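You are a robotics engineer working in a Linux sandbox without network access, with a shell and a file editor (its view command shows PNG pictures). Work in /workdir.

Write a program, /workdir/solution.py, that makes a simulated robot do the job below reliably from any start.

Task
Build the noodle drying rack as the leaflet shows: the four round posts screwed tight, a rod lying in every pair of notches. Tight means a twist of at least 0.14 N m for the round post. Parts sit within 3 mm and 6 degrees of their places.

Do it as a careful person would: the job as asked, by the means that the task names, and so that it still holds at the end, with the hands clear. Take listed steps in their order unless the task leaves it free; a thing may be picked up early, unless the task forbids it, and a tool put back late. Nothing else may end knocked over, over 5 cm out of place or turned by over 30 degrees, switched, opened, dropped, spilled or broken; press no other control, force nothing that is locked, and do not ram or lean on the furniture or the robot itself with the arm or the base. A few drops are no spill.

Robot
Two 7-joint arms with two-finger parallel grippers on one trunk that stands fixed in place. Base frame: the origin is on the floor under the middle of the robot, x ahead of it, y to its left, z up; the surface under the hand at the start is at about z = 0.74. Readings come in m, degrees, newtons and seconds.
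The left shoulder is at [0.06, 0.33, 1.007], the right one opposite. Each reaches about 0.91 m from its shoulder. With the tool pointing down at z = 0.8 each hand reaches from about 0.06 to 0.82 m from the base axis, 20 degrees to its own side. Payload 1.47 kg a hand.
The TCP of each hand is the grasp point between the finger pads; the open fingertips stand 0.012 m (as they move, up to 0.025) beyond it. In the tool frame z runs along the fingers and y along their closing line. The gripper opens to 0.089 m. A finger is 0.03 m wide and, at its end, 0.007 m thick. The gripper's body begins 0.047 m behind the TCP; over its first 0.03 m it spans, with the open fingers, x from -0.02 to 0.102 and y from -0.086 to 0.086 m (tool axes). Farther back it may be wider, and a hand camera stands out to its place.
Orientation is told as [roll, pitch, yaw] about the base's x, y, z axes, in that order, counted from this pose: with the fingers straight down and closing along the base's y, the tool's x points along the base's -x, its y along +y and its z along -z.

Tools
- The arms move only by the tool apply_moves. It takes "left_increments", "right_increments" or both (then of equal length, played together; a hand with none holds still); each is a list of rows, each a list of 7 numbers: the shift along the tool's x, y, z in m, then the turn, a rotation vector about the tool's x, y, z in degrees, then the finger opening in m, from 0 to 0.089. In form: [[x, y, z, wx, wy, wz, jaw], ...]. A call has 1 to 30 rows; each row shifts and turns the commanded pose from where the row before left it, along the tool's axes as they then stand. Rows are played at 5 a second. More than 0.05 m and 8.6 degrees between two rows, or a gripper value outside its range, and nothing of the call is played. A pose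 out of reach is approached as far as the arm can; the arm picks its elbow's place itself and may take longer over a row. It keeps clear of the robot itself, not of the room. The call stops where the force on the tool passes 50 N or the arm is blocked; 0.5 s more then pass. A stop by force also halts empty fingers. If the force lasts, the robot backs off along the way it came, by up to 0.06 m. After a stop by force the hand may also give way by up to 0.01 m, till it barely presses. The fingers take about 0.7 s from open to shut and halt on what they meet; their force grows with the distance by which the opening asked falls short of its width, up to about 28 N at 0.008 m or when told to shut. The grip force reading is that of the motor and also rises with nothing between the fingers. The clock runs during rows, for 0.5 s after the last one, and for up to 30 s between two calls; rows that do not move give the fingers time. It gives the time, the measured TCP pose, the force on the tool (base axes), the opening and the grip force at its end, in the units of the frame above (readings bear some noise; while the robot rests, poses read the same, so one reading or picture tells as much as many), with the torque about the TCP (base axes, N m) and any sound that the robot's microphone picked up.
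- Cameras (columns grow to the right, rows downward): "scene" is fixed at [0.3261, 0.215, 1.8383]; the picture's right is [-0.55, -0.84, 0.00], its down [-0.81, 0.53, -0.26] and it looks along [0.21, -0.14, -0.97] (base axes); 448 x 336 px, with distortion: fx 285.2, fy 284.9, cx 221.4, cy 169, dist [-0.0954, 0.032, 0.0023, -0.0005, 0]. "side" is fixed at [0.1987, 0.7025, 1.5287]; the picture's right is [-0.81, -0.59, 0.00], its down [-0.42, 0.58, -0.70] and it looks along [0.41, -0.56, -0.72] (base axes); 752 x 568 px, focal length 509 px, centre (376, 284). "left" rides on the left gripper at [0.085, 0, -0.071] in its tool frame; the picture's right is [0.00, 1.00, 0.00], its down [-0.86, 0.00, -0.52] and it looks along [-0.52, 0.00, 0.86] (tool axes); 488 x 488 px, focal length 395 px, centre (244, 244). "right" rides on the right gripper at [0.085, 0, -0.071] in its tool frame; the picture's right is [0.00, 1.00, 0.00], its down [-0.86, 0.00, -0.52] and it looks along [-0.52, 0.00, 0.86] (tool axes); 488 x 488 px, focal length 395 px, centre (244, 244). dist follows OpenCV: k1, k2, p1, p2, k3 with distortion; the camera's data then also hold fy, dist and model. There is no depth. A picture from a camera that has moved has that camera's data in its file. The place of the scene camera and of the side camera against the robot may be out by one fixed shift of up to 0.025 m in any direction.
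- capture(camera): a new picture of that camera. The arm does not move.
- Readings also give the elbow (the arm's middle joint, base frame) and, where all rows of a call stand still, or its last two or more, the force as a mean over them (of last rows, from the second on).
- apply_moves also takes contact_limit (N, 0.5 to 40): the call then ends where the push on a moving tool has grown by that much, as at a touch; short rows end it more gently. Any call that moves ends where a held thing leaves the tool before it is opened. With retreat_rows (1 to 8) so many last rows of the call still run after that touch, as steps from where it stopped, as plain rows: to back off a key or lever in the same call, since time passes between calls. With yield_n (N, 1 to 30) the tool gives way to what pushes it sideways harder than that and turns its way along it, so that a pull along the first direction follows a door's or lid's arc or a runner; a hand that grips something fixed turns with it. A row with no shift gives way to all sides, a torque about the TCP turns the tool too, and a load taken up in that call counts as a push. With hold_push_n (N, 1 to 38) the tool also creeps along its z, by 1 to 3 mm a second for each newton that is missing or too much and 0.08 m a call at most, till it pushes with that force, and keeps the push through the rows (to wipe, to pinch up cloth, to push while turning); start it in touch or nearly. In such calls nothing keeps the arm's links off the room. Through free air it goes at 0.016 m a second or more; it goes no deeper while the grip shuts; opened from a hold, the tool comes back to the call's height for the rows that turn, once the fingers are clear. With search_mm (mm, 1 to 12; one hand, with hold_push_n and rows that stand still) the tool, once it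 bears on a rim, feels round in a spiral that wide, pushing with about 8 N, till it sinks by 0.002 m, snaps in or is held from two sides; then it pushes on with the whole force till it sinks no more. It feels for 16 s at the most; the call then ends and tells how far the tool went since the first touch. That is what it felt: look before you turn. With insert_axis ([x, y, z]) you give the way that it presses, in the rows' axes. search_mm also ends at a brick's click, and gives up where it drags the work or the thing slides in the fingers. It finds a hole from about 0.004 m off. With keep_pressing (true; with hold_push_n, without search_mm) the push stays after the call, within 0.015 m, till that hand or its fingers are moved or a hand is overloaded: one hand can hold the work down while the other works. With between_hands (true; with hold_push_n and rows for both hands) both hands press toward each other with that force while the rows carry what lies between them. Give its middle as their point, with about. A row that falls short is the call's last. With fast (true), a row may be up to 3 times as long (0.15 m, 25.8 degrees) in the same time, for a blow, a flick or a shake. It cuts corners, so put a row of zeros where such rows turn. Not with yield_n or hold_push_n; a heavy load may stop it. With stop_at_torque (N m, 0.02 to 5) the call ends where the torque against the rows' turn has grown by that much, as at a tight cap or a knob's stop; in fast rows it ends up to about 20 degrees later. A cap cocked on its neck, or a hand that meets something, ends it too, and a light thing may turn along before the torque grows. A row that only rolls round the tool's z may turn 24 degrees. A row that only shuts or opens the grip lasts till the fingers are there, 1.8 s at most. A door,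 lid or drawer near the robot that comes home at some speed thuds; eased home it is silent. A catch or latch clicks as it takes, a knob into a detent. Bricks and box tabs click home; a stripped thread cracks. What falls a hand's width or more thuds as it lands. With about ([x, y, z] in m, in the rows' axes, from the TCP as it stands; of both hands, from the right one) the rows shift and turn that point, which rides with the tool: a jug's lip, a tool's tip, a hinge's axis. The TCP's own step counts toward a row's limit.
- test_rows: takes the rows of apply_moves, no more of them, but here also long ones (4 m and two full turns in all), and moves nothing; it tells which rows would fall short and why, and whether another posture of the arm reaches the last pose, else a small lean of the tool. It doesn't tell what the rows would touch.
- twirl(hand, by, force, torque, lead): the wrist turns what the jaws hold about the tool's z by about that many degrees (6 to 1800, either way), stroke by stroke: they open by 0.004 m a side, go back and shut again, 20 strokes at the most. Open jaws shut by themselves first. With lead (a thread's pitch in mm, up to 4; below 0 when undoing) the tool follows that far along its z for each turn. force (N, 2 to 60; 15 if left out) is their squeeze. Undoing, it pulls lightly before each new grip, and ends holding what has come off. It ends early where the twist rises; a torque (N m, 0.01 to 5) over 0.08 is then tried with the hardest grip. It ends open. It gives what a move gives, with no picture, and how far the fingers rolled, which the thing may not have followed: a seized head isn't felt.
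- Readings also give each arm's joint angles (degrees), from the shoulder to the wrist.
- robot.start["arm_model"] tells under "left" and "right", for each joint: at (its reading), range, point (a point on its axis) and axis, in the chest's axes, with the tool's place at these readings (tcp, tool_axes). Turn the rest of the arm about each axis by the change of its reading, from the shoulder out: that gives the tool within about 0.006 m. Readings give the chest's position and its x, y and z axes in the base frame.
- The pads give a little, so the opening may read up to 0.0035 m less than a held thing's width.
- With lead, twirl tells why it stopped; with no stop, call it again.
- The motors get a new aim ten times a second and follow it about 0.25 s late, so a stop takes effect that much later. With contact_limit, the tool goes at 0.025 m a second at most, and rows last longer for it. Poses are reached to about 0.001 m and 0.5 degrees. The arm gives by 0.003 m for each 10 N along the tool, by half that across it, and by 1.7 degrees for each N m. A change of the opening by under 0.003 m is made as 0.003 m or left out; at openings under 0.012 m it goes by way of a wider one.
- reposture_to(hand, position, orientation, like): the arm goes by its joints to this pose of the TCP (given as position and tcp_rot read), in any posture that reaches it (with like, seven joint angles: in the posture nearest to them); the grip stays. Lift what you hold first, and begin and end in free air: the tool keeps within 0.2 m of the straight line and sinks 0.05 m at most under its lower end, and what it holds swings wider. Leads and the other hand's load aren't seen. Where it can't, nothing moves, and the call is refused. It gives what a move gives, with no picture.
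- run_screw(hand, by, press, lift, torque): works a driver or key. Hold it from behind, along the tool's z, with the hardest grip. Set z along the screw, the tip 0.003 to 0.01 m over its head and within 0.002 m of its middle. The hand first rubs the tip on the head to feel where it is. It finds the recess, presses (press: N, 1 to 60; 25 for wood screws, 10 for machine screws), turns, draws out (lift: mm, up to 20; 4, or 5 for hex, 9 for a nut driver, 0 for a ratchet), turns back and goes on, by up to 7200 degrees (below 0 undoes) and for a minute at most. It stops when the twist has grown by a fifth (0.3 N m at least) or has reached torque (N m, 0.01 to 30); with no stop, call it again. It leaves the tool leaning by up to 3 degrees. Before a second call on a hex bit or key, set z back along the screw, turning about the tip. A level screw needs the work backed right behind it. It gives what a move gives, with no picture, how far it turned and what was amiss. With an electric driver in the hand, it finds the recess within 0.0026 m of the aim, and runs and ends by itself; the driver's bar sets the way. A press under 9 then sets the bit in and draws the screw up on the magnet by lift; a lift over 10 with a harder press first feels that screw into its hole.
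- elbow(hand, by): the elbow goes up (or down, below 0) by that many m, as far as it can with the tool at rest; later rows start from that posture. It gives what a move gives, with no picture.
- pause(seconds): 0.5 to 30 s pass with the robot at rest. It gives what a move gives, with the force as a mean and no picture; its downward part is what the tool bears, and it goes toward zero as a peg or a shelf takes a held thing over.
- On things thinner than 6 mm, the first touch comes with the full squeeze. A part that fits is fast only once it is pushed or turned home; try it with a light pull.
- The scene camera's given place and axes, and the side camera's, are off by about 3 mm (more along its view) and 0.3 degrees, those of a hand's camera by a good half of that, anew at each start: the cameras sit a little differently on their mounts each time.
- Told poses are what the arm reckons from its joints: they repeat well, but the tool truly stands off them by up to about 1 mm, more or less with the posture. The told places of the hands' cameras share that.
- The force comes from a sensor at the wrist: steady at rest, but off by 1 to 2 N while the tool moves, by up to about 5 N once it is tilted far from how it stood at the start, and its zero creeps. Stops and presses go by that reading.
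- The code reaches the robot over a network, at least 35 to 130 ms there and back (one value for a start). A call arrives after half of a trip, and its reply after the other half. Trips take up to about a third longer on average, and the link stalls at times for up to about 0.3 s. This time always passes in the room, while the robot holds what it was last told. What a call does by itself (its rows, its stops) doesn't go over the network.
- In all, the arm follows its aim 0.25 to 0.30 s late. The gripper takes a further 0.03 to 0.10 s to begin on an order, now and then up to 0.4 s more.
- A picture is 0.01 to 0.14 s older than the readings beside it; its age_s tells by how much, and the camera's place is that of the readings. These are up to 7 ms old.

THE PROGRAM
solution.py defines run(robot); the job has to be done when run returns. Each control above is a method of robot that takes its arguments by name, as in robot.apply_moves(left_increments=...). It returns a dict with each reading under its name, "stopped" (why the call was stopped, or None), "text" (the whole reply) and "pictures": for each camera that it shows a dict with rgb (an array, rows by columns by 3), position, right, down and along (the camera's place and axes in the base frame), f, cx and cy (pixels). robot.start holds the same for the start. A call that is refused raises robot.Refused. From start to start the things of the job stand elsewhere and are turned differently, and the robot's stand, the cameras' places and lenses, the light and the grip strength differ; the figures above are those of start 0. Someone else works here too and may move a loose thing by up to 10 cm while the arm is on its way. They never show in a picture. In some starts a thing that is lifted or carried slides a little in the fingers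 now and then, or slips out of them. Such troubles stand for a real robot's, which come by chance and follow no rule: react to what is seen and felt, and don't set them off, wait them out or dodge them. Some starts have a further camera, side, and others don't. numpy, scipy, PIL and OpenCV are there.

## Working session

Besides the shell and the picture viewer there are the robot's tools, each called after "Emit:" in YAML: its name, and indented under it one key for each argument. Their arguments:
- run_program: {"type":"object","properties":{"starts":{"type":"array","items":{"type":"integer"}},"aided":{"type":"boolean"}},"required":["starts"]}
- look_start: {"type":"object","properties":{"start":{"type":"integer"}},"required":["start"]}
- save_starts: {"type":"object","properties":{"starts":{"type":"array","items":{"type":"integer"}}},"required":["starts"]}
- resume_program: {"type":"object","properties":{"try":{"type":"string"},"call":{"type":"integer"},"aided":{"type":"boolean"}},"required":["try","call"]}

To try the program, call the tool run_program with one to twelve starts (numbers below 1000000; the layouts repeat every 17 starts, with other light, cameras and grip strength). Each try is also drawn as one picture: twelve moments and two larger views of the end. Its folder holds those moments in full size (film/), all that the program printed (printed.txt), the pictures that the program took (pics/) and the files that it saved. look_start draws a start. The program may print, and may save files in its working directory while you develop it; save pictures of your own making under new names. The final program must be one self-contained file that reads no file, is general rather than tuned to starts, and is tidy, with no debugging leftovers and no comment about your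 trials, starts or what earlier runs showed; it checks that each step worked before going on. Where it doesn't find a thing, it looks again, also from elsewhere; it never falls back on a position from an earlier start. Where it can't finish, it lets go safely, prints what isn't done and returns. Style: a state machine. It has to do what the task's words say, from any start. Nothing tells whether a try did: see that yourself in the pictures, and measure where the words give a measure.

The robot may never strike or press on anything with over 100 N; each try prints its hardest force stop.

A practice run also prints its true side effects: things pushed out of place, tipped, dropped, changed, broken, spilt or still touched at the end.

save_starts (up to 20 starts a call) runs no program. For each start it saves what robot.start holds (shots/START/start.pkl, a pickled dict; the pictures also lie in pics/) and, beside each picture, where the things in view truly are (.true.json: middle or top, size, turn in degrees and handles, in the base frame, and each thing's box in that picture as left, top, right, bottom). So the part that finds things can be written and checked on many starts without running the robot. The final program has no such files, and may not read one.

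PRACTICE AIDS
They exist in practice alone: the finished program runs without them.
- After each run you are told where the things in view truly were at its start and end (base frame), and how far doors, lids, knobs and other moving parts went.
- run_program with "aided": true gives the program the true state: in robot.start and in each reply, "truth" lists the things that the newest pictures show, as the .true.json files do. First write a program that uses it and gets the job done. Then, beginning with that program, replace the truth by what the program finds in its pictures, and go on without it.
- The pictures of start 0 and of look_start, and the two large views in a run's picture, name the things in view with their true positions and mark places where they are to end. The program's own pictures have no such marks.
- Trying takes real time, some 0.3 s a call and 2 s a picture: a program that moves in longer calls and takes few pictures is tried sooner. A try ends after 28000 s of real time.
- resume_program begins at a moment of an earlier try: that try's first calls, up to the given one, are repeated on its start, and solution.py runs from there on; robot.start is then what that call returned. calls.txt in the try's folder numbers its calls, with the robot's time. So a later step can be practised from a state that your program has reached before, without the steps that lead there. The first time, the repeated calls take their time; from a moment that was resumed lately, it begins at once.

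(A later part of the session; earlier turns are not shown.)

```bash
cd /workdir && sed -n 458,700p runs/016_start0/log.txt | cut -c1-210
```

```text
 246   457.4 CHOOSE right step 3, rail at [-0.125, 0.0, 0.095] on the base
 247   457.4 APPROACH right step 4, rod at [0.0, -0.051, 0.117] on the base
 247   457.4     plan left [0.5036 0.2482 0.7627] cost 1.8 lean [ 0. -0.] [-0.0106  0.1083] grip [0.    0.    0.014] detour False
 248   461.9     r 13 p [0.3616, -0.4718, 1.1086] [-5.6, 13.9, 159.2] F [0.0, 0.0, 0.2] T [0.02, 0.01, 0.0] w 0.0889   
 249   464.9     l 8 p [0.4422, 0.2523, 0.9906] [0.1, 28.1, 174.6] F [0.9, 0.2, -0.2] T [-0.03, 0.09, -0.01] w 0.0889   
 250   464.9     capture left
 250   464.9       fit rod 1 views 1 score 0.78 232 at [0.5036 0.2482 0.7627] d [ 0.1  0.1 -0.7] [0.  0.1 0. ]
 251   467.6     l 5 p [0.5029, 0.2485, 0.846] [-0.2, -0.1, 179.8] F [1.0, -0.1, -0.1] T [0.01, 0.15, 0.0] w 0.0213   
 252   467.6     capture left
 252   467.6       fit rod 1 views 1 score 0.87 152 at [0.5037 0.2483 0.762 ] d [ 0.1 -0.1  0.1] [-0.   0.1 -0. ]
 252   467.6 GRASP left step 4, rod at [0.0, -0.051, 0.117] on the base
 253   468.6     l 1 p [0.5035, 0.2473, 0.8355] [0.2, -0.4, -179.7] F [0.9, 0.2, -0.1] T [-0.03, 0.13, -0.01] w 0.0213   
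 254   472.4     l 16 p [0.5041, 0.2481, 0.7762] [-0.1, -0.2, -179.7] F [0.9, 0.1, -0.1] T [-0.02, 0.12, 0.0] w 0.0213 {'contact_limit': 4.0}  
 255   472.4     capture left
 255   472.4       fit rod 1 views 1 score 0.92 78 at [0.5037 0.2482 0.7621] d [-0.  -0.2  0.2] [ 0.  -0.1 -0. ]
 256   473.6     l 1 p [0.5042, 0.2482, 0.7764] [-0.1, -0.1, -179.7] F [0.9, 0.2, 0.0] T [-0.03, 0.1, -0.01] w 0.0115   
 257   474.8     l 3 p [0.5037, 0.2493, 0.8107] [-0.1, -0.1, -179.6] F [1.1, 0.1, -0.7] T [0.0, 0.15, 0.0] w 0.0115   
 257   474.8 CARRY left step 4, rod at [0.0, -0.051, 0.117] on the base
 258   479.4     l 20 p [0.4981, 0.0108, 0.941] [0.0, -0.1, 95.4] F [1.2, -0.1, 0.2] T [0.02, 0.17, 0.0] w 0.0112   
 259   479.4     capture left
 259   479.4       fit base 7 views 1 score 0.72 212 at [0.5353 0.0461 0.8828] d [-1.1 -0.3 -0.6] [ 0.  0. -0.]
 259   479.4       fit rod 1 views 1 score 0.75 42 at [0.4981 0.0108 0.927 ] d [-1.1 -0.1 -0.4] [0.  0.  0.3]
 259   479.4       fit rod 1 views 1 score 0.75 42 at [0.4981 0.0108 0.927 ] d [-1.  -0.1 -1.8] [-1.1 -0.1  0.2]
 259   479.4 SEAT left step 4, rod at [0.0, -0.051, 0.117] on the base
 260   482.3     l 10 p [0.5349, 0.0459, 0.9109] [-0.1, 0.0, 95.5] F [1.3, -0.1, -0.3] T [0.02, 0.18, 0.0] w 0.0112   
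 261   483.1     l 1 p [0.5356, 0.0458, 0.9109] [0.0, 0.0, 95.5] F [1.0, 0.1, -0.3] T [-0.01, 0.14, 0.0] w 0.0112   
 262   485.8     l 10 p [0.5357, 0.0454, 0.8975] [0.0, -0.1, 95.5] F [1.1, 0.0, 0.5] T [0.17, 0.19, 0.02] w 0.0112 {'contact_limit': 4.0} stopped in row 10 (left hand): the force on the tool changed by as much 
 263   487.2     l 3 p [0.5357, 0.0454, 0.8975] [0.0, -0.1, 95.5] F [1.1, -0.2, -0.2] T [0.04, 0.16, 0.0] w 0.0213   
 264   488.6     l 4 p [0.5352, 0.0454, 0.9274] [-0.1, -0.1, 95.5] F [1.0, 0.1, -0.1] T [-0.01, 0.15, 0.0] w 0.0213   
 265   490.0     l 4 p [0.5347, 0.0455, 0.9726] [-0.1, -0.1, 95.6] F [1.2, 0.5, -0.2] T [-0.06, 0.17, -0.01] w 0.0213   
 265   490.0 CHECK left step 4, rod at [0.0, -0.051, 0.117] on the base
 266   490.0     capture left
 266   490.0       fit rod 1 views 1 score 0.74 154 at [0.5342 0.0458 0.8822] d [0.3 0.6 0.2] [0.2 0.  0.1]
 266   490.0 CHOOSE left step 4, rod at [0.0, -0.051, 0.117] on the base
 267   490.0 APPROACH left step 4, rod at [0.0, -0.017, 0.117] on the base
 267   490.0     plan left [0.5038 0.2804 0.7626] cost 2.3 lean [-0. -0.] [ 0.0018 -0.0189] grip [0.    0.    0.014] detour False
 268   494.4     l 15 p [0.4424, 0.2824, 0.9889] [-0.1, 28.2, 176.8] F [0.8, -0.2, -0.3] T [0.03, 0.09, 0.01] w 0.0889   
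 269   494.4     capture left
 269   494.4       fit rod 1 views 1 score 0.78 230 at [0.5038 0.2804 0.7626] d [ 0.6  0.2 -0.4] [0.  0.1 0. ]
 270   496.2     l 5 p [0.5051, 0.281, 0.8469] [0.0, -0.3, -180.0] F [1.6, -0.1, 0.3] T [0.01, 0.22, -0.01] w 0.0206   
 271   496.2     capture left
 271   496.2       fit rod 1 views 1 score 0.87 154 at [0.5044 0.2806 0.7622] d [ 0.4 -0.2  0.1] [-0.   0.1 -0. ]
 271   496.2 GRASP left step 4, rod at [0.0, -0.017, 0.117] on the base
 272   497.4     l 2 p [0.5038, 0.2799, 0.8365] [0.1, -0.1, -179.9] F [1.0, 0.0, 0.1] T [0.0, 0.13, 0.0] w 0.0206   
 273   501.2     l 16 p [0.5044, 0.2806, 0.7758] [0.1, -0.1, -180.0] F [1.3, -0.3, -0.3] T [0.06, 0.18, 0.0] w 0.0206 {'contact_limit': 4.0}  
 274   501.2     capture left
 274   501.2       fit rod 1 views 1 score 0.91 78 at [0.5044 0.2803 0.7623] d [ 0.  -0.5  0.2] [ 0.  -0.1 -0.1]
 275   502.2     l 1 p [0.5042, 0.2807, 0.7759] [0.1, -0.1, -179.9] F [1.2, -0.2, -0.2] T [0.03, 0.17, 0.0] w 0.0206   
 276   503.2     l 1 p [0.5043, 0.2803, 0.776] [0.1, -0.1, -179.9] F [0.8, -0.1, 0.3] T [0.02, 0.05, 0.0] w 0.0112   
 277   504.4     l 3 p [0.5038, 0.2794, 0.8114] [0.1, -0.1, -180.0] F [1.2, -0.1, -0.5] T [0.02, 0.17, -0.01] w 0.0112   
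 277   504.4 CARRY left step 4, rod at [0.0, -0.017, 0.117] on the base
 278   509.7     l 22 p [0.4651, 0.0092, 0.9382] [-0.1, -0.1, 95.6] F [1.2, 0.1, -0.6] T [-0.01, 0.15, 0.0] w 0.0115   
 279   509.7     capture left
 279   509.7       fit base 8 views 1 score 0.68 268 at [0.5003 0.0426 0.8822] d [0.4 0.1 1.5] [0.  0.  0.1]
 279   509.7       fit rod 1 views 1 score 0.77 42 at [0.4651 0.0092 0.9242] d [-0.8 -0.1 -0.9] [0.5 0.  0.2]
 279   509.7       fit rod 1 views 1 score 0.81 43 at [0.4651 0.0092 0.9242] d [-0.7 -0.2 -3. ] [-0.8 -0.1  0.2]
 279   509.7 SEAT left step 4, rod at [0.0, -0.017, 0.117] on the base
 280   512.6     l 10 p [0.5011, 0.0426, 0.9149] [-0.1, -0.8, 95.8] F [1.5, -0.1, -0.1] T [0.02, 0.2, 0.01] w 0.0115   
 281   513.4     l 1 p [0.501, 0.0427, 0.9147] [-0.1, -0.8, 95.8] F [1.2, -0.2, -0.2] T [0.03, 0.17, 0.01] w 0.0115   
 282   514.2     l 1 p [0.5023, 0.0427, 0.9135] [-0.1, -0.8, 95.8] F [1.0, 0.2, -0.2] T [-0.03, 0.14, 0.0] w 0.0115   
 283   515.0     l 1 p [0.5022, 0.0426, 0.9145] [-0.1, -0.8, 95.8] F [1.3, 0.2, -0.1] T [-0.03, 0.2, 0.0] w 0.0115   
 284   515.8     l 1 p [0.5022, 0.0425, 0.9144] [-0.1, -0.8, 95.8] F [1.4, 0.2, -0.2] T [-0.03, 0.2, 0.0] w 0.0115   
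 285   518.6     l 10 p [0.5015, 0.0434, 0.8993] [0.2, -0.3, 95.8] F [0.8, 0.4, 1.1] T [-0.16, 0.15, -0.03] w 0.0115 {'contact_limit': 4.0} stopped in row 10 (left hand): the force on the tool changed by as muc
 286   520.0     l 3 p [0.5015, 0.0433, 0.8993] [-0.1, -0.7, 95.8] F [1.4, -0.2, 0.2] T [0.03, 0.19, 0.0] w 0.0213   
 287   521.4     l 4 p [0.5012, 0.0423, 0.9291] [0.5, -0.5, 95.8] F [1.1, 0.0, 0.1] T [0.01, 0.15, 0.0] w 0.0213   
 288   522.8     l 4 p [0.5014, 0.042, 0.9741] [0.4, -0.5, 95.8] F [1.0, 0.0, 0.1] T [0.0, 0.14, 0.0] w 0.0213   
 288   522.8 CHECK left step 4, rod at [0.0, -0.017, 0.117] on the base
 289   522.8     capture left
 289   522.8       fit rod 1 views 1 score 0.74 153 at [0.5007 0.0427 0.8837] d [-0.2 -0.4 -0.2] [0.  0.  0.2]
 289   522.8 CHOOSE left step 4, rod at [0.0, -0.017, 0.117] on the base
 290   522.8 APPROACH left step 4, rod at [0.0, 0.017, 0.117] on the base
 290   522.8     plan left [0.5036 0.3122 0.7629] cost 3.0 lean [ 0. -0.] [-0.0061  0.0632] grip [0.    0.    0.014] detour False
 291   527.1     l 15 p [0.442, 0.3136, 0.9899] [0.2, 28.1, 178.7] F [1.5, 0.0, -0.2] T [0.01, 0.18, -0.01] w 0.0889   
 292   527.1     capture left
 292   527.1       fit rod 1 views 1 score 0.77 230 at [0.5036 0.3122 0.7629] d [ 0.3 -0.  -0.8] [0.  0.1 0. ]
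 293   528.9     l 5 p [0.5046, 0.3124, 0.8464] [-0.1, -0.3, -179.9] F [1.3, -0.7, 0.2] T [0.07, 0.17, 0.0] w 0.0217   
 294   528.9     capture left
 294   528.9       fit rod 1 views 1 score 0.87 154 at [0.5039 0.3122 0.7621] d [0.4 0.3 0.1] [-0.  0.  0.]
 294   528.9 GRASP left step 4, rod at [0.0, 0.017, 0.117] on the base
 295   530.1     l 2 p [0.5038, 0.3128, 0.8356] [0.0, -0.1, -179.8] F [1.0, -0.5, 0.0] T [0.08, 0.13, 0.0] w 0.0217   
 296   534.0     l 16 p [0.5035, 0.3127, 0.7766] [-0.1, -0.2, -179.8] F [1.1, 0.2, 0.1] T [-0.03, 0.16, 0.0] w 0.0217 {'contact_limit': 4.0}  
 297   534.0     capture left
 297   534.0       fit rod 1 views 1 score 0.93 76 at [0.5039 0.3125 0.7622] d [-0.  -0.7  0.2] [ 0.  -0.1 -0.1]
 298   535.0     l 1 p [0.5041, 0.312, 0.7768] [-0.1, -0.1, -179.8] F [1.2, -0.3, 0.2] T [0.04, 0.18, 0.0] w 0.0217   
 299   536.0     l 1 p [0.5037, 0.3114, 0.7768] [-0.1, -0.1, -179.8] F [0.9, -0.3, 0.1] T [0.05, 0.13, 0.0] w 0.0115   
 300   537.2     l 3 p [0.5032, 0.3122, 0.8116] [-0.1, -0.1, -179.8] F [1.0, 0.0, -0.1] T [0.03, 0.14, -0.01] w 0.0115   
 300   537.2 CARRY left step 4, rod at [0.0, 0.017, 0.117] on the base
 301   542.7     l 24 p [0.4298, 0.0066, 0.9422] [-0.3, -0.2, 95.9] F [1.5, -0.2, -0.1] T [0.05, 0.2, 0.01] w 0.0112   
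 302   542.7     capture left
 302   542.7       fit base 9 views 1 score 0.64 271 at [0.4669 0.0393 0.8837] d [-0.6 -0.2 -0.5] [ 0.   0.  -0.2]
 302   542.7       fit rod 1 views 1 score 0.78 37 at [0.4299 0.0067 0.9282] d [-1.8 -0.1 -0.4] [0.2 0.  0. ]
 302   542.7       fit rod 1 views 1 score 0.80 43 at [0.4299 0.0067 0.9282] d [-1.9  0.1 -2.1] [-1.1 -0.1  0. ]
 302   542.7 SEAT left step 4, rod at [0.0, 0.017, 0.117] on the base
 303   545.5     l 10 p [0.4672, 0.0374, 0.9132] [-0.1, -0.9, 95.5] F [1.0, -0.2, 0.1] T [0.03, 0.15, 0.01] w 0.0112   
 304   546.3     l 1 p [0.4679, 0.0383, 0.913] [-0.1, -0.9, 95.5] F [1.3, -0.4, 0.1] T [0.07, 0.18, 0.01] w 0.0112   
 305   547.2     l 1 p [0.4674, 0.0397, 0.914] [-0.1, -0.9, 95.5] F [1.3, -0.4, 0.0] T [0.06, 0.18, 0.01] w 0.0112   
 306   548.0     l 1 p [0.4682, 0.0392, 0.9141] [-0.1, -0.9, 95.5] F [1.4, -0.2, -0.2] T [0.04, 0.2, 0.0] w 0.0112   
 307   548.8     l 1 p [0.4682, 0.0392, 0.9141] [-0.1, -0.9, 95.5] F [1.4, -0.2, -0.3] T [0.03, 0.21, 0.0] w 0.0112   
 308   551.6     l 10 p [0.4678, 0.0384, 0.8975] [0.0, -0.5, 95.4] F [1.0, -0.5, 0.9] T [0.22, 0.19, 0.02] w 0.0112 {'contact_limit': 4.0} stopped in row 10 (left hand): the force on the tool changed by as much
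 309   553.0     l 3 p [0.4679, 0.0383, 0.8976] [0.0, -1.2, 95.4] F [1.2, -0.4, 0.0] T [0.05, 0.17, 0.0] w 0.0213   
 310   554.4     l 4 p [0.4671, 0.0387, 0.9269] [-0.1, -0.6, 95.4] F [1.3, -0.3, 0.0] T [0.06, 0.19, 0.0] w 0.0213   
 311   555.8     l 4 p [0.4672, 0.0384, 0.9723] [-0.1, -0.5, 95.4] F [1.2, -0.7, -0.2] T [0.1, 0.17, 0.0] w 0.0213   
 311   555.8 CHECK left step 4, rod at [0.0, 0.017, 0.117] on the base
 312   555.8     capture left
 312   555.8       fit rod 1 views 1 score 0.74 153 at [0.4663 0.0392 0.8832] d [ 0.7 -0.7 -0.2] [-0. -0. -0.]
 312   555.8 CHOOSE left step 4, rod at [0.0, 0.017, 0.117] on the base
 313   555.8 APPROACH left step 4, rod at [0.0, 0.051, 0.117] on the base
 313   555.8     plan left [0.5037 0.3442 0.7632] cost 3.5 lean [0. 0.] [-0.0162  0.1688] grip [0.    0.    0.014] detour False
 314   560.2     l 16 p [0.4418, 0.3444, 0.9911] [0.1, 28.0, -179.0] F [1.3, -0.1, 0.2] T [0.02, 0.18, 0.01] w 0.0889   
 315   560.2     capture left
 315   560.2       fit rod 1 views 1 score 0.81 232 at [0.5037 0.3442 0.7632] d [-0.  0. -1.] [-0.   0.1  0. ]
 316   562.1     l 5 p [0.5037, 0.3436, 0.8448] [-0.1, -0.3, -180.0] F [1.6, -0.5, 0.3] T [0.07, 0.23, 0.0] w 0.0213   
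 317   562.1     capture left
 317   562.1       fit rod 1 views 1 score 0.88 154 at [0.5037 0.3442 0.7621] d [0.5 0.1 0.1] [-0.   0.1  0. ]
 317   562.1 GRASP left step 4, rod at [0.0, 0.051, 0.117] on the base
 318   563.1     l 1 p [0.5042, 0.3447, 0.8365] [-0.1, -0.1, -179.9] F [1.5, -0.8, 0.1] T [0.13, 0.22, 0.01] w 0.0213   
 319   566.9     l 16 p [0.5037, 0.3438, 0.7768] [-0.1, -0.1, -180.0] F [1.1, -0.5, 0.1] T [0.08, 0.15, 0.0] w 0.0213 {'contact_limit': 4.0}  
 320   566.9     capture left
 320   566.9       fit rod 1 views 1 score 0.95 78 at [0.5037 0.3443 0.7622] d [-0.  -0.4  0.1] [ 0.  -0.1 -0. ]
 321   568.1     l 1 p [0.5038, 0.3439, 0.7766] [0.3, -0.3, -180.0] F [1.2, -0.3, 0.0] T [0.06, 0.17, 0.0] w 0.0115   
 322   569.3     l 3 p [0.5035, 0.3442, 0.812] [0.3, -0.3, -180.0] F [1.2, -0.4, -0.1] T [0.07, 0.17, 0.0] w 0.0112   
 322   569.3 CARRY left step 4, rod at [0.0, 0.051, 0.117] on the base
 323   575.2     l 26 p [0.3976, 0.0016, 0.9405] [0.0, -0.6, 95.9] F [1.8, -0.5, 0.2] T [0.1, 0.24, 0.01] w 0.0112   
 324   575.2     capture left
 324   575.2       fit base 10 views 1 score 0.65 202 at [0.4325 0.0359 0.8832] d [-0.2 -0.8  0.6] [0.  0.  0.1]
 324   575.2       fit rod 1 views 1 score 0.79 45 at [0.3976 0.0017 0.9265] d [-2.  -0.2 -0.2] [-0.4 -0.  -0.2]
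 324   575.2       fit rod 1 views 1 score 0.76 46 at [0.3976 0.0017 0.9265] d [-1.9  0.3 -2.1] [-2.1 -0.2 -0.3]
 324   575.2 SEAT left step 4, rod at [0.0, 0.051, 0.117] on the base
 325   578.0     l 10 p [0.4331, 0.0341, 0.9114] [0.4, -0.9, 95.3] F [1.4, -0.3, -0.4] T [0.04, 0.21, 0.0] w 0.0112   
 326   578.9     l 1 p [0.4336, 0.0352, 0.9125] [0.0, -0.5, 95.9] F [1.2, -0.5, -0.3] T [0.08, 0.17, 0.0] w 0.0112   
 327   579.7     l 1 p [0.4347, 0.0346, 0.9124] [0.1, -0.5, 95.8] F [1.3, -0.5, -0.3] T [0.09, 0.2, 0.0] w 0.0112   
 328   580.5     l 1 p [0.4337, 0.0352, 0.9125] [0.0, -0.5, 95.8] F [1.4, -0.8, 0.0] T [0.13, 0.21, 0.0] w 0.0112   
 329   581.3     l 1 p [0.4337, 0.0353, 0.9123] [0.1, -0.5, 95.8] F [1.5, -0.7, 0.0] T [0.11, 0.23, 0.0] w 0.0112   
 330   583.9     l 10 p [0.4341, 0.035, 0.8973] [0.1, -0.4, 95.8] F [1.3, -0.7, 0.5] T [0.03, 0.17, 0.0] w 0.0112 {'contact_limit': 4.0} stopped in row 10 (left hand): the force on the tool changed by as much a
 331   585.3     l 3 p [0.4342, 0.035, 0.8973] [0.1, -0.4, 95.8] F [1.2, -0.8, 0.1] T [0.12, 0.17, 0.0] w 0.0213   
 332   586.8     l 4 p [0.4341, 0.0354, 0.9275] [0.0, -0.4, 95.8] F [1.3, -0.3, -0.2] T [0.05, 0.19, -0.01] w 0.0213   
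 333   588.3     l 4 p [0.4344, 0.0348, 0.9724] [0.4, -0.6, 95.8] F [0.9, -0.2, -0.1] T [0.04, 0.13, 0.0] w 0.0213   
 333   588.3 CHECK left step 4, rod at [0.0, 0.051, 0.117] on the base
 334   588.3     capture left
 334   588.3       fit rod 1 views 1 score 0.71 152 at [0.4322 0.0351 0.8837] d [ 1.1 -0.5 -0.3] [0.  0.  0.3]
 334   588.3 CHOOSE left step 4, rod at [0.0, 0.051, 0.117] on the base
 334   588.3 INSPECT left step 4, rod at [0.0, 0.051, 0.117] on the base
 335   591.5     l 12 p [0.3508, -0.006, 1.1042] [-0.1, 28.3, 156.6] F [1.4, -0.3, -0.2] T [0.04, 0.15, -0.02] w 0.0889   
 336   591.5     capture left
 337   593.1     l 4 p [0.3495, 0.1155, 1.1038] [0.2, 27.7, 162.4] F [1.1, -0.7, -0.3] T [0.08, 0.14, 0.01] w 0.0889   
 338   593.1     capture left
 339   594.7     l 4 p [0.4767, 0.1143, 1.1048] [-0.2, 28.1, 167.1] F [1.0, -0.4, -0.3] T [0.03, 0.1, 0.01] w 0.0889   
 340   594.7     capture left
 341   597.0     l 4 p [0.4773, -0.0097, 1.1034] [0.2, 27.8, 161.3] F [1.5, -0.6, -0.2] T [0.07, 0.18, 0.01] w 0.0889   
 342   597.0     capture left
 342   597.0       fit base 11 views 4 score 0.63 6551 at [0.4829 0.04   0.7537] d [ 1.3  1.5 -0.6] [0.  0.  0.1]
 342   597.0       fit rod 1 views 4 score 0.68 760 at [0.4336 0.0366 0.8831] d [ 0.3 -2.   0.1] [-0.1 -0.   0.2]
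 342   597.0       fit rod 1 views 4 score 0.68 760 at [0.4339 0.0345 0.8832] d [ 0. -0. -0.] [0. 0. 0.]
 342   597.0 PRINT step 4, rod at [0.0, 0.051, 0.117] on the base: out of place
 342   597.0       fit rod 1 views 4 score 0.65 757 at [0.4674 0.0399 0.8831] d [ 0.2 -1.9  0.7] [ 0.   0.  -0.2]
 342   597.0       fit rod 1 views 4 score 0.65 757 at [0.4676 0.038  0.8838] d [ 0. -0.  0.] [0. 0. 0.]
 342   597.0       fit rod 1 views 4 score 0.65 757 at [0.4676 0.0379 0.8838] d [ 0. -0.  0.] [0.1 0.  0. ]
 342   597.0       fit rod 1 views 4 score 0.65 757 at [0.4676 0.0379 0.8838] d [ 0. -0.  0.] [ 0.1  0.  -0. ]
 342   597.0 PRINT step 4, rod at [0.0, 0.017, 0.117] on the base: out of place
 342   597.0       fit rod 1 views 4 score 0.65 687 at [0.5013 0.0432 0.8831] d [ 0.1 -0.4 -1.2] [-0.1 -0.   0.2]
 342   597.0       fit rod 1 views 4 score 0.66 687 at [0.5014 0.0427 0.8819] d [-0.  -0.  -0.1] [0. 0. 0.]
 342   597.0       fit rod 1 views 4 score 0.66 686 at [0.5014 0.0427 0.8818] d [0. 0. 0.] [-0. -0.  0.]
 342   597.0       fit rod 1 views 4 score 0.66 686 at [0.5014 0.0427 0.8818] d [ 0.  0. -0.] [-0. -0.  0.]
 342   597.0       fit rod 1 views 4 score 0.69 647 at [0.5351 0.0465 0.8831] d [ 0.3 -2.  -1.3] [0.3 0.  0.1]
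 342   597.0       fit rod 1 views 4 score 0.69 644 at [0.5354 0.0444 0.8818] d [ 0.  -0.  -0.1] [0. 0. 0.]
 342   597.0 PRINT step 4, rod at [0.0, -0.051, 0.117] on the base: out of place
 342   597.0 CHOOSE left step 4, rod at [0.0, 0.051, 0.117] on the base
 343   597.0 APPROACH left step 4, rod at [0.0, -0.051, 0.117] on the base
 343   597.0     plan left [0.4339 0.0345 0.8832] cost 0.6 lean [0. 0.] [-0.0058  0.0602] grip [0.    0.    0.014] detour False
 344   601.4     l 4 p [0.3746, 0.0483, 1.1106] [-0.1, 28.3, 160.0] F [1.6, -0.3, -0.2] T [0.05, 0.18, -0.02] w 0.0889   
 345   601.4     capture left
 345   601.4       fit rod 1 views 1 score 0.70 238 at [0.4339 0.0345 0.8832] d [-0.3 -0.2 -0.2] [-0. -0. -0.]
 346   604.8     l 13 p [0.4326, 0.0337, 0.9667] [0.2, -0.1, 95.8] F [1.7, -0.6, 0.4] T [0.09, 0.25, 0.01] w 0.0206   
 347   604.8     capture left
 347   604.8       fit rod 1 views 1 score 0.74 147 at [0.4336 0.0343 0.883 ] d [-0.1  0.5  0. ] [0.1 0.  0.1]
 347   604.8 GRASP left step 4, rod at [0.0, -0.051, 0.117] on the base
 348   605.8     l 1 p [0.4329, 0.0346, 0.9569] [0.1, -0.2, 95.8] F [1.4, -0.8, 0.1] T [0.14, 0.2, 0.01] w 0.0206   
 349   609.6     l 16 p [0.4348, 0.0341, 0.8973] [-0.2, 0.1, 95.9] F [1.3, -0.7, 0.3] T [0.1, 0.18, 0.01] w 0.0206 {'contact_limit': 4.0}  
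 350   609.6     capture left
 350   609.6       fit rod 1 views 1 score 0.82 78 at [0.4335 0.0343 0.883 ] d [-0.4 -0.   0.1] [-0.  -0.  -0.1]
 351   610.6     l 1 p [0.4332, 0.0338, 0.8971] [-0.3, 0.1, 95.9] F [1.2, -0.2, 0.0] T [0.04, 0.18, 0.0] w 0.0206   
 352   611.6     l 1 p [0.4334, 0.0338, 0.8971] [-0.3, 0.2, 95.8] F [1.5, -0.2, -0.3] T [0.05, 0.16, -0.02] w 0.0115   
 353   612.8     l 3 p [0.4332, 0.034, 0.932] [-0.3, 0.1, 95.9] F [1.6, 0.0, -0.3] T [0.01, 0.23, 0.0] w 0.0115   
 353   612.8 CARRY left step 4, rod at [0.0, -0.051, 0.117] on the base
 354   615.0     l 8 p [0.5777, 0.0199, 0.9415] [-0.2, 0.1, 95.9] F [1.0, -0.6, -0.4] T [0.08, 0.13, 0.0] w 0.0112   
 355   615.0     capture left
 355   615.0       fit base 8 views 1 score 0.77 137 at [0.5351 0.0465 0.8831] d [-1.4 -0.9  0.8] [0.  0.  0.1]
 355   615.0       fit rod 1 views 1 score 0.79 36 at [0.5778 0.0199 0.9275] d [-0.6 -0.   0.9] [-0.6 -0.1 -0.3]
 355   615.0       fit rod 1 views 1 score 0.85 36 at [0.5778 0.0199 0.9275] d [-0.6  0.1  3.2] [ 1.   0.1 -0.3]
 355   615.0 SEAT left step 4, rod at [0.0, -0.051, 0.117] on the base
 356   618.0     l 10 p [0.5349, 0.0444, 0.9144] [-0.6, 1.1, 95.5] F [0.5, 1.4, 8.1] T [0.32, 0.3, 0.0] w 0.0112   
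 357   618.8     l 1 p [0.5351, 0.0442, 0.9142] [-0.7, 1.6, 95.7] F [0.3, 1.8, 17.2] T [0.26, 0.25, -0.15] w 0.0115   
 358   619.6     l 1 p [0.5354, 0.044, 0.9139] [-0.2, 1.9, 95.8] F [-0.1, 2.1, 23.4] T [0.21, 0.21, -0.21] w 0.0115   
 359   620.5     l 1 p [0.5353, 0.044, 0.9134] [-0.5, 1.6, 95.9] F [0.1, 2.2, 26.9] T [0.1, 0.2, -0.22] w 0.0115   
 360   621.3     l 1 p [0.5352, 0.0442, 0.9108] [-0.5, 1.2, 96.0] F [0.7, 0.4, 26.5] T [0.08, 0.22, -0.2] w 0.0115   
 361   622.1     l 1 p [0.5356, 0.0442, 0.9095] [-0.6, 1.2, 96.0] F [1.3, 0.0, 27.6] T [0.05, 0.2, -0.21] w 0.0112   
 362   623.4     l 10 p [0.5355, 0.044, 0.9088] [-0.9, 1.1, 96.0] F [1.1, 0.2, 2.0] T [0.12, 0.23, 0.0] w 0.0112 {'contact_limit': 4.0} stopped in row 3 (left hand): the force on the tool changed by as much as 
 363   640.6     l 5 p [0.5371, 0.0452, 0.909] [-1.0, 1.2, 94.5] F [0.0, -2.1, 7.8] T [0.09, 0.19, 0.13] w 0.0112 {'hold_push_n': 8, 'search_mm': 3, 'insert_axis': [-0.01919744239968967, 0.015704422643638617, 0
 363   640.6 PRINT step 4, rod at [0.0, -0.051, 0.117] on the base: it does not go in
 364   641.8     l 3 p [0.5373, 0.0477, 0.9386] [-0.9, 1.1, 95.2] F [1.6, -0.1, -0.4] T [0.03, 0.23, 0.0] w 0.0112   
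 365   642.6     l 1 p [0.5376, 0.0453, 0.9444] [-0.8, 1.1, 94.8] F [1.5, -0.5, -0.4] T [0.08, 0.21, -0.01] w 0.0112   
 365   642.6 CARRY left step 4, rod at [0.0, -0.051, 0.117] on the base
 366   643.9     l 3 p [0.4978, 0.0109, 0.9388] [-0.5, 1.4, 95.9] F [1.6, 0.4, -0.4] T [-0.06, 0.22, -0.01] w 0.0112   
 367   643.9     capture left
 367   643.9       fit base 8 views 1 score 0.70 180 at [0.5337 0.0456 0.8839] d [ 0.2 -0.6 -0.6] [ 0.   0.  -0.4]
 367   643.9       fit rod 1 views 1 score 0.62 37 at [0.498  0.0106 0.9248] d [-0.2 -0.  -0.1] [-0.  -0.   0.1]
 367   643.9       fit rod 1 views 1 score 0.62 38 at [0.498  0.0106 0.9248] d [-0.2  0.  -0.7] [-0.5 -0.1  0.1]
 367   643.9 SEAT left step 4, rod at [0.0, -0.051, 0.117] on the base
 368   646.7     l 10 p [0.5353, 0.0447, 0.9095] [-0.4, 0.9, 95.4] F [1.6, 0.1, 0.8] T [-0.07, 0.18, 0.02] w 0.0112   
 369   647.5     l 1 p [0.535, 0.0448, 0.9091] [-0.5, 1.1, 95.4] F [2.4, -0.7, 1.9] T [-0.11, 0.16, 0.05] w 0.0112   
 370   648.3     l 1 p [0.5348, 0.0448, 0.9091] [-0.5, 1.1, 95.4] F [2.7, -0.8, 2.3] T [-0.11, 0.15, 0.04] w 0.0112   
 371   649.1     l 1 p [0.535, 0.0446, 0.9091] [-0.4, 1.0, 95.4] F [1.6, 0.1, 2.8] T [-0.26, 0.13, 0.0] w 0.0112   
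 372   650.4     l 10 p [0.5347, 0.044, 0.9088] [-0.1, 0.9, 95.4] F [1.9, 0.5, 1.2] T [-0.12, 0.17, -0.01] w 0.0112 {'contact_limit': 4.0} stopped in row 3 (left hand): the force on the tool changed by as much 
 373   667.6     l 5 p [0.5353, 0.045, 0.9087] [-0.2, 0.5, 95.4] F [-0.3, -2.3, 8.1] T [0.22, 0.28, 0.12] w 0.0112 {'hold_push_n': 8, 'search_mm': 3, 'insert_axis': [-0.015707317311820675, 0.001745113049069119,
 373   667.6 PRINT step 4, rod at [0.0, -0.051, 0.117] on the base: it does not go in
 374   668.8     l 3 p [0.5357, 0.0473, 0.9389] [-0.2, 0.5, 95.9] F [1.4, -0.2, -0.8] T [0.03, 0.2, 0.0] w 0.0112   
 375   669.8     l 1 p [0.5365, 0.0453, 0.9436] [-0.2, 0.5, 95.4] F [1.3, -0.2, -0.3] T [0.03, 0.18, 0.0] w 0.0112   
 375   669.8 SET_ASIDE left step 4, rod at [0.0, -0.051, 0.117] on the base
 375   669.8 PUT_DOWN left step 4, rod at [0.0, -0.051, 0.117] on the base
 376   672.1     l 6 p [0.4339, 0.0339, 0.93] [-0.3, 0.5, 95.9] F [1.3, -0.1, -0.5] T [0.02, 0.19, 0.0] w 0.0112   
 377   674.3     l 8 p [0.4342, 0.0334, 0.9] [0.1, 0.8, 96.3] F [1.2, -0.1, -0.5] T [0.02, 0.18, 0.0] w 0.0112 {'contact_limit': 4.0}  
 378   676.7     l 9 p [0.4349, 0.0341, 0.8918] [-0.6, 0.8, 95.8] F [0.9, -0.1, -0.1] T [-0.01, 0.22, -0.01] w 0.0112 {'contact_limit': 3.0}  
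 379   678.1     l 3 p [0.4346, 0.0339, 0.8918] [-0.6, 0.7, 95.8] F [1.6, -0.1, 0.0] T [0.01, 0.23, 0.0] w 0.0213   
 380   679.6     l 4 p [0.4341, 0.0344, 0.9222] [-0.6, 0.8, 95.8] F [1.3, -0.3, -0.2] T [0.05, 0.18, -0.01] w 0.0213   
 381   681.0     l 4 p [0.4344, 0.0345, 0.9666] [-0.6, 0.8, 95.8] F [1.2, 0.1, -0.4] T [0.0, 0.17, 0.0] w 0.0213   
 382   684.0     l 12 p [0.3658, -0.0282, 1.0876] [-0.1, 28.2, 156.3] F [1.8, 0.0, -0.2] T [0.0, 0.2, -0.05] w 0.0889   
 383   684.0     capture left
 384   685.8     l 5 p [0.363, 0.1259, 1.0874] [0.4, 27.8, 164.0] F [1.1, -0.2, -0.9] T [0.02, 0.09, -0.01] w 0.0889   
 385   685.8     capture left
 385   685.8       fit rod 1 views 2 score 0.61 351 at [0.4338 0.0346 0.8803] d [ 0.4 -0.9  1.3] [0.2 0.  0.1]
 385   685.8       fit rod 1 views 2 score 0.61 351 at [0.4342 0.0337 0.8815] d [ 0. -0.  0.] [0. 0. 0.]
 385   685.8       fit rod 1 views 2 score 0.61 351 at [0.4342 0.0337 0.8815] d [-0.  -0.1  0.1] [0.2 0.  0. ]
 385   685.8       fit rod 1 views 2 score 0.61 351 at [0.4342 0.0336 0.8817] d [ 0.  0. -0.] [-0. -0. -0.]
 385   685.8 CHOOSE left step 4, rod at [0.0, -0.051, 0.117] on the base
 386   685.8 APPROACH left step 4, rod at [0.0, -0.051, 0.117] on the base
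 386   685.8     plan left [0.5354 0.0444 0.8817] cost 0.7 lean [-0.  0.] [ 0.0286 -0.3097] grip [0.    0.    0.014] detour False
 387   688.3     l 4 p [0.4763, 0.0557, 1.1089] [-0.3, 27.9, 163.9] F [1.1, -0.2, -0.3] T [0.02, 0.11, 0.0] w 0.0889   
 388   688.3     capture left
 388   688.3       fit rod 1 views 1 score 0.66 230 at [0.5354 0.0444 0.8817] d [-0.9  1.6  1. ] [0.  0.  0.1]
 389   691.7     l 13 p [0.5346, 0.0456, 0.9667] [0.2, 0.2, 95.9] F [1.5, -0.3, -0.2] T [0.05, 0.22, 0.01] w 0.0213   
 390   691.7     capture left
 390   691.7       fit rod 1 views 1 score 0.78 154 at [0.5345 0.046  0.8827] d [-0.4  0.   0.1] [ 0.1  0.  -0. ]
 390   691.7 GRASP left step 4, rod at [0.0, -0.051, 0.117] on the base
```

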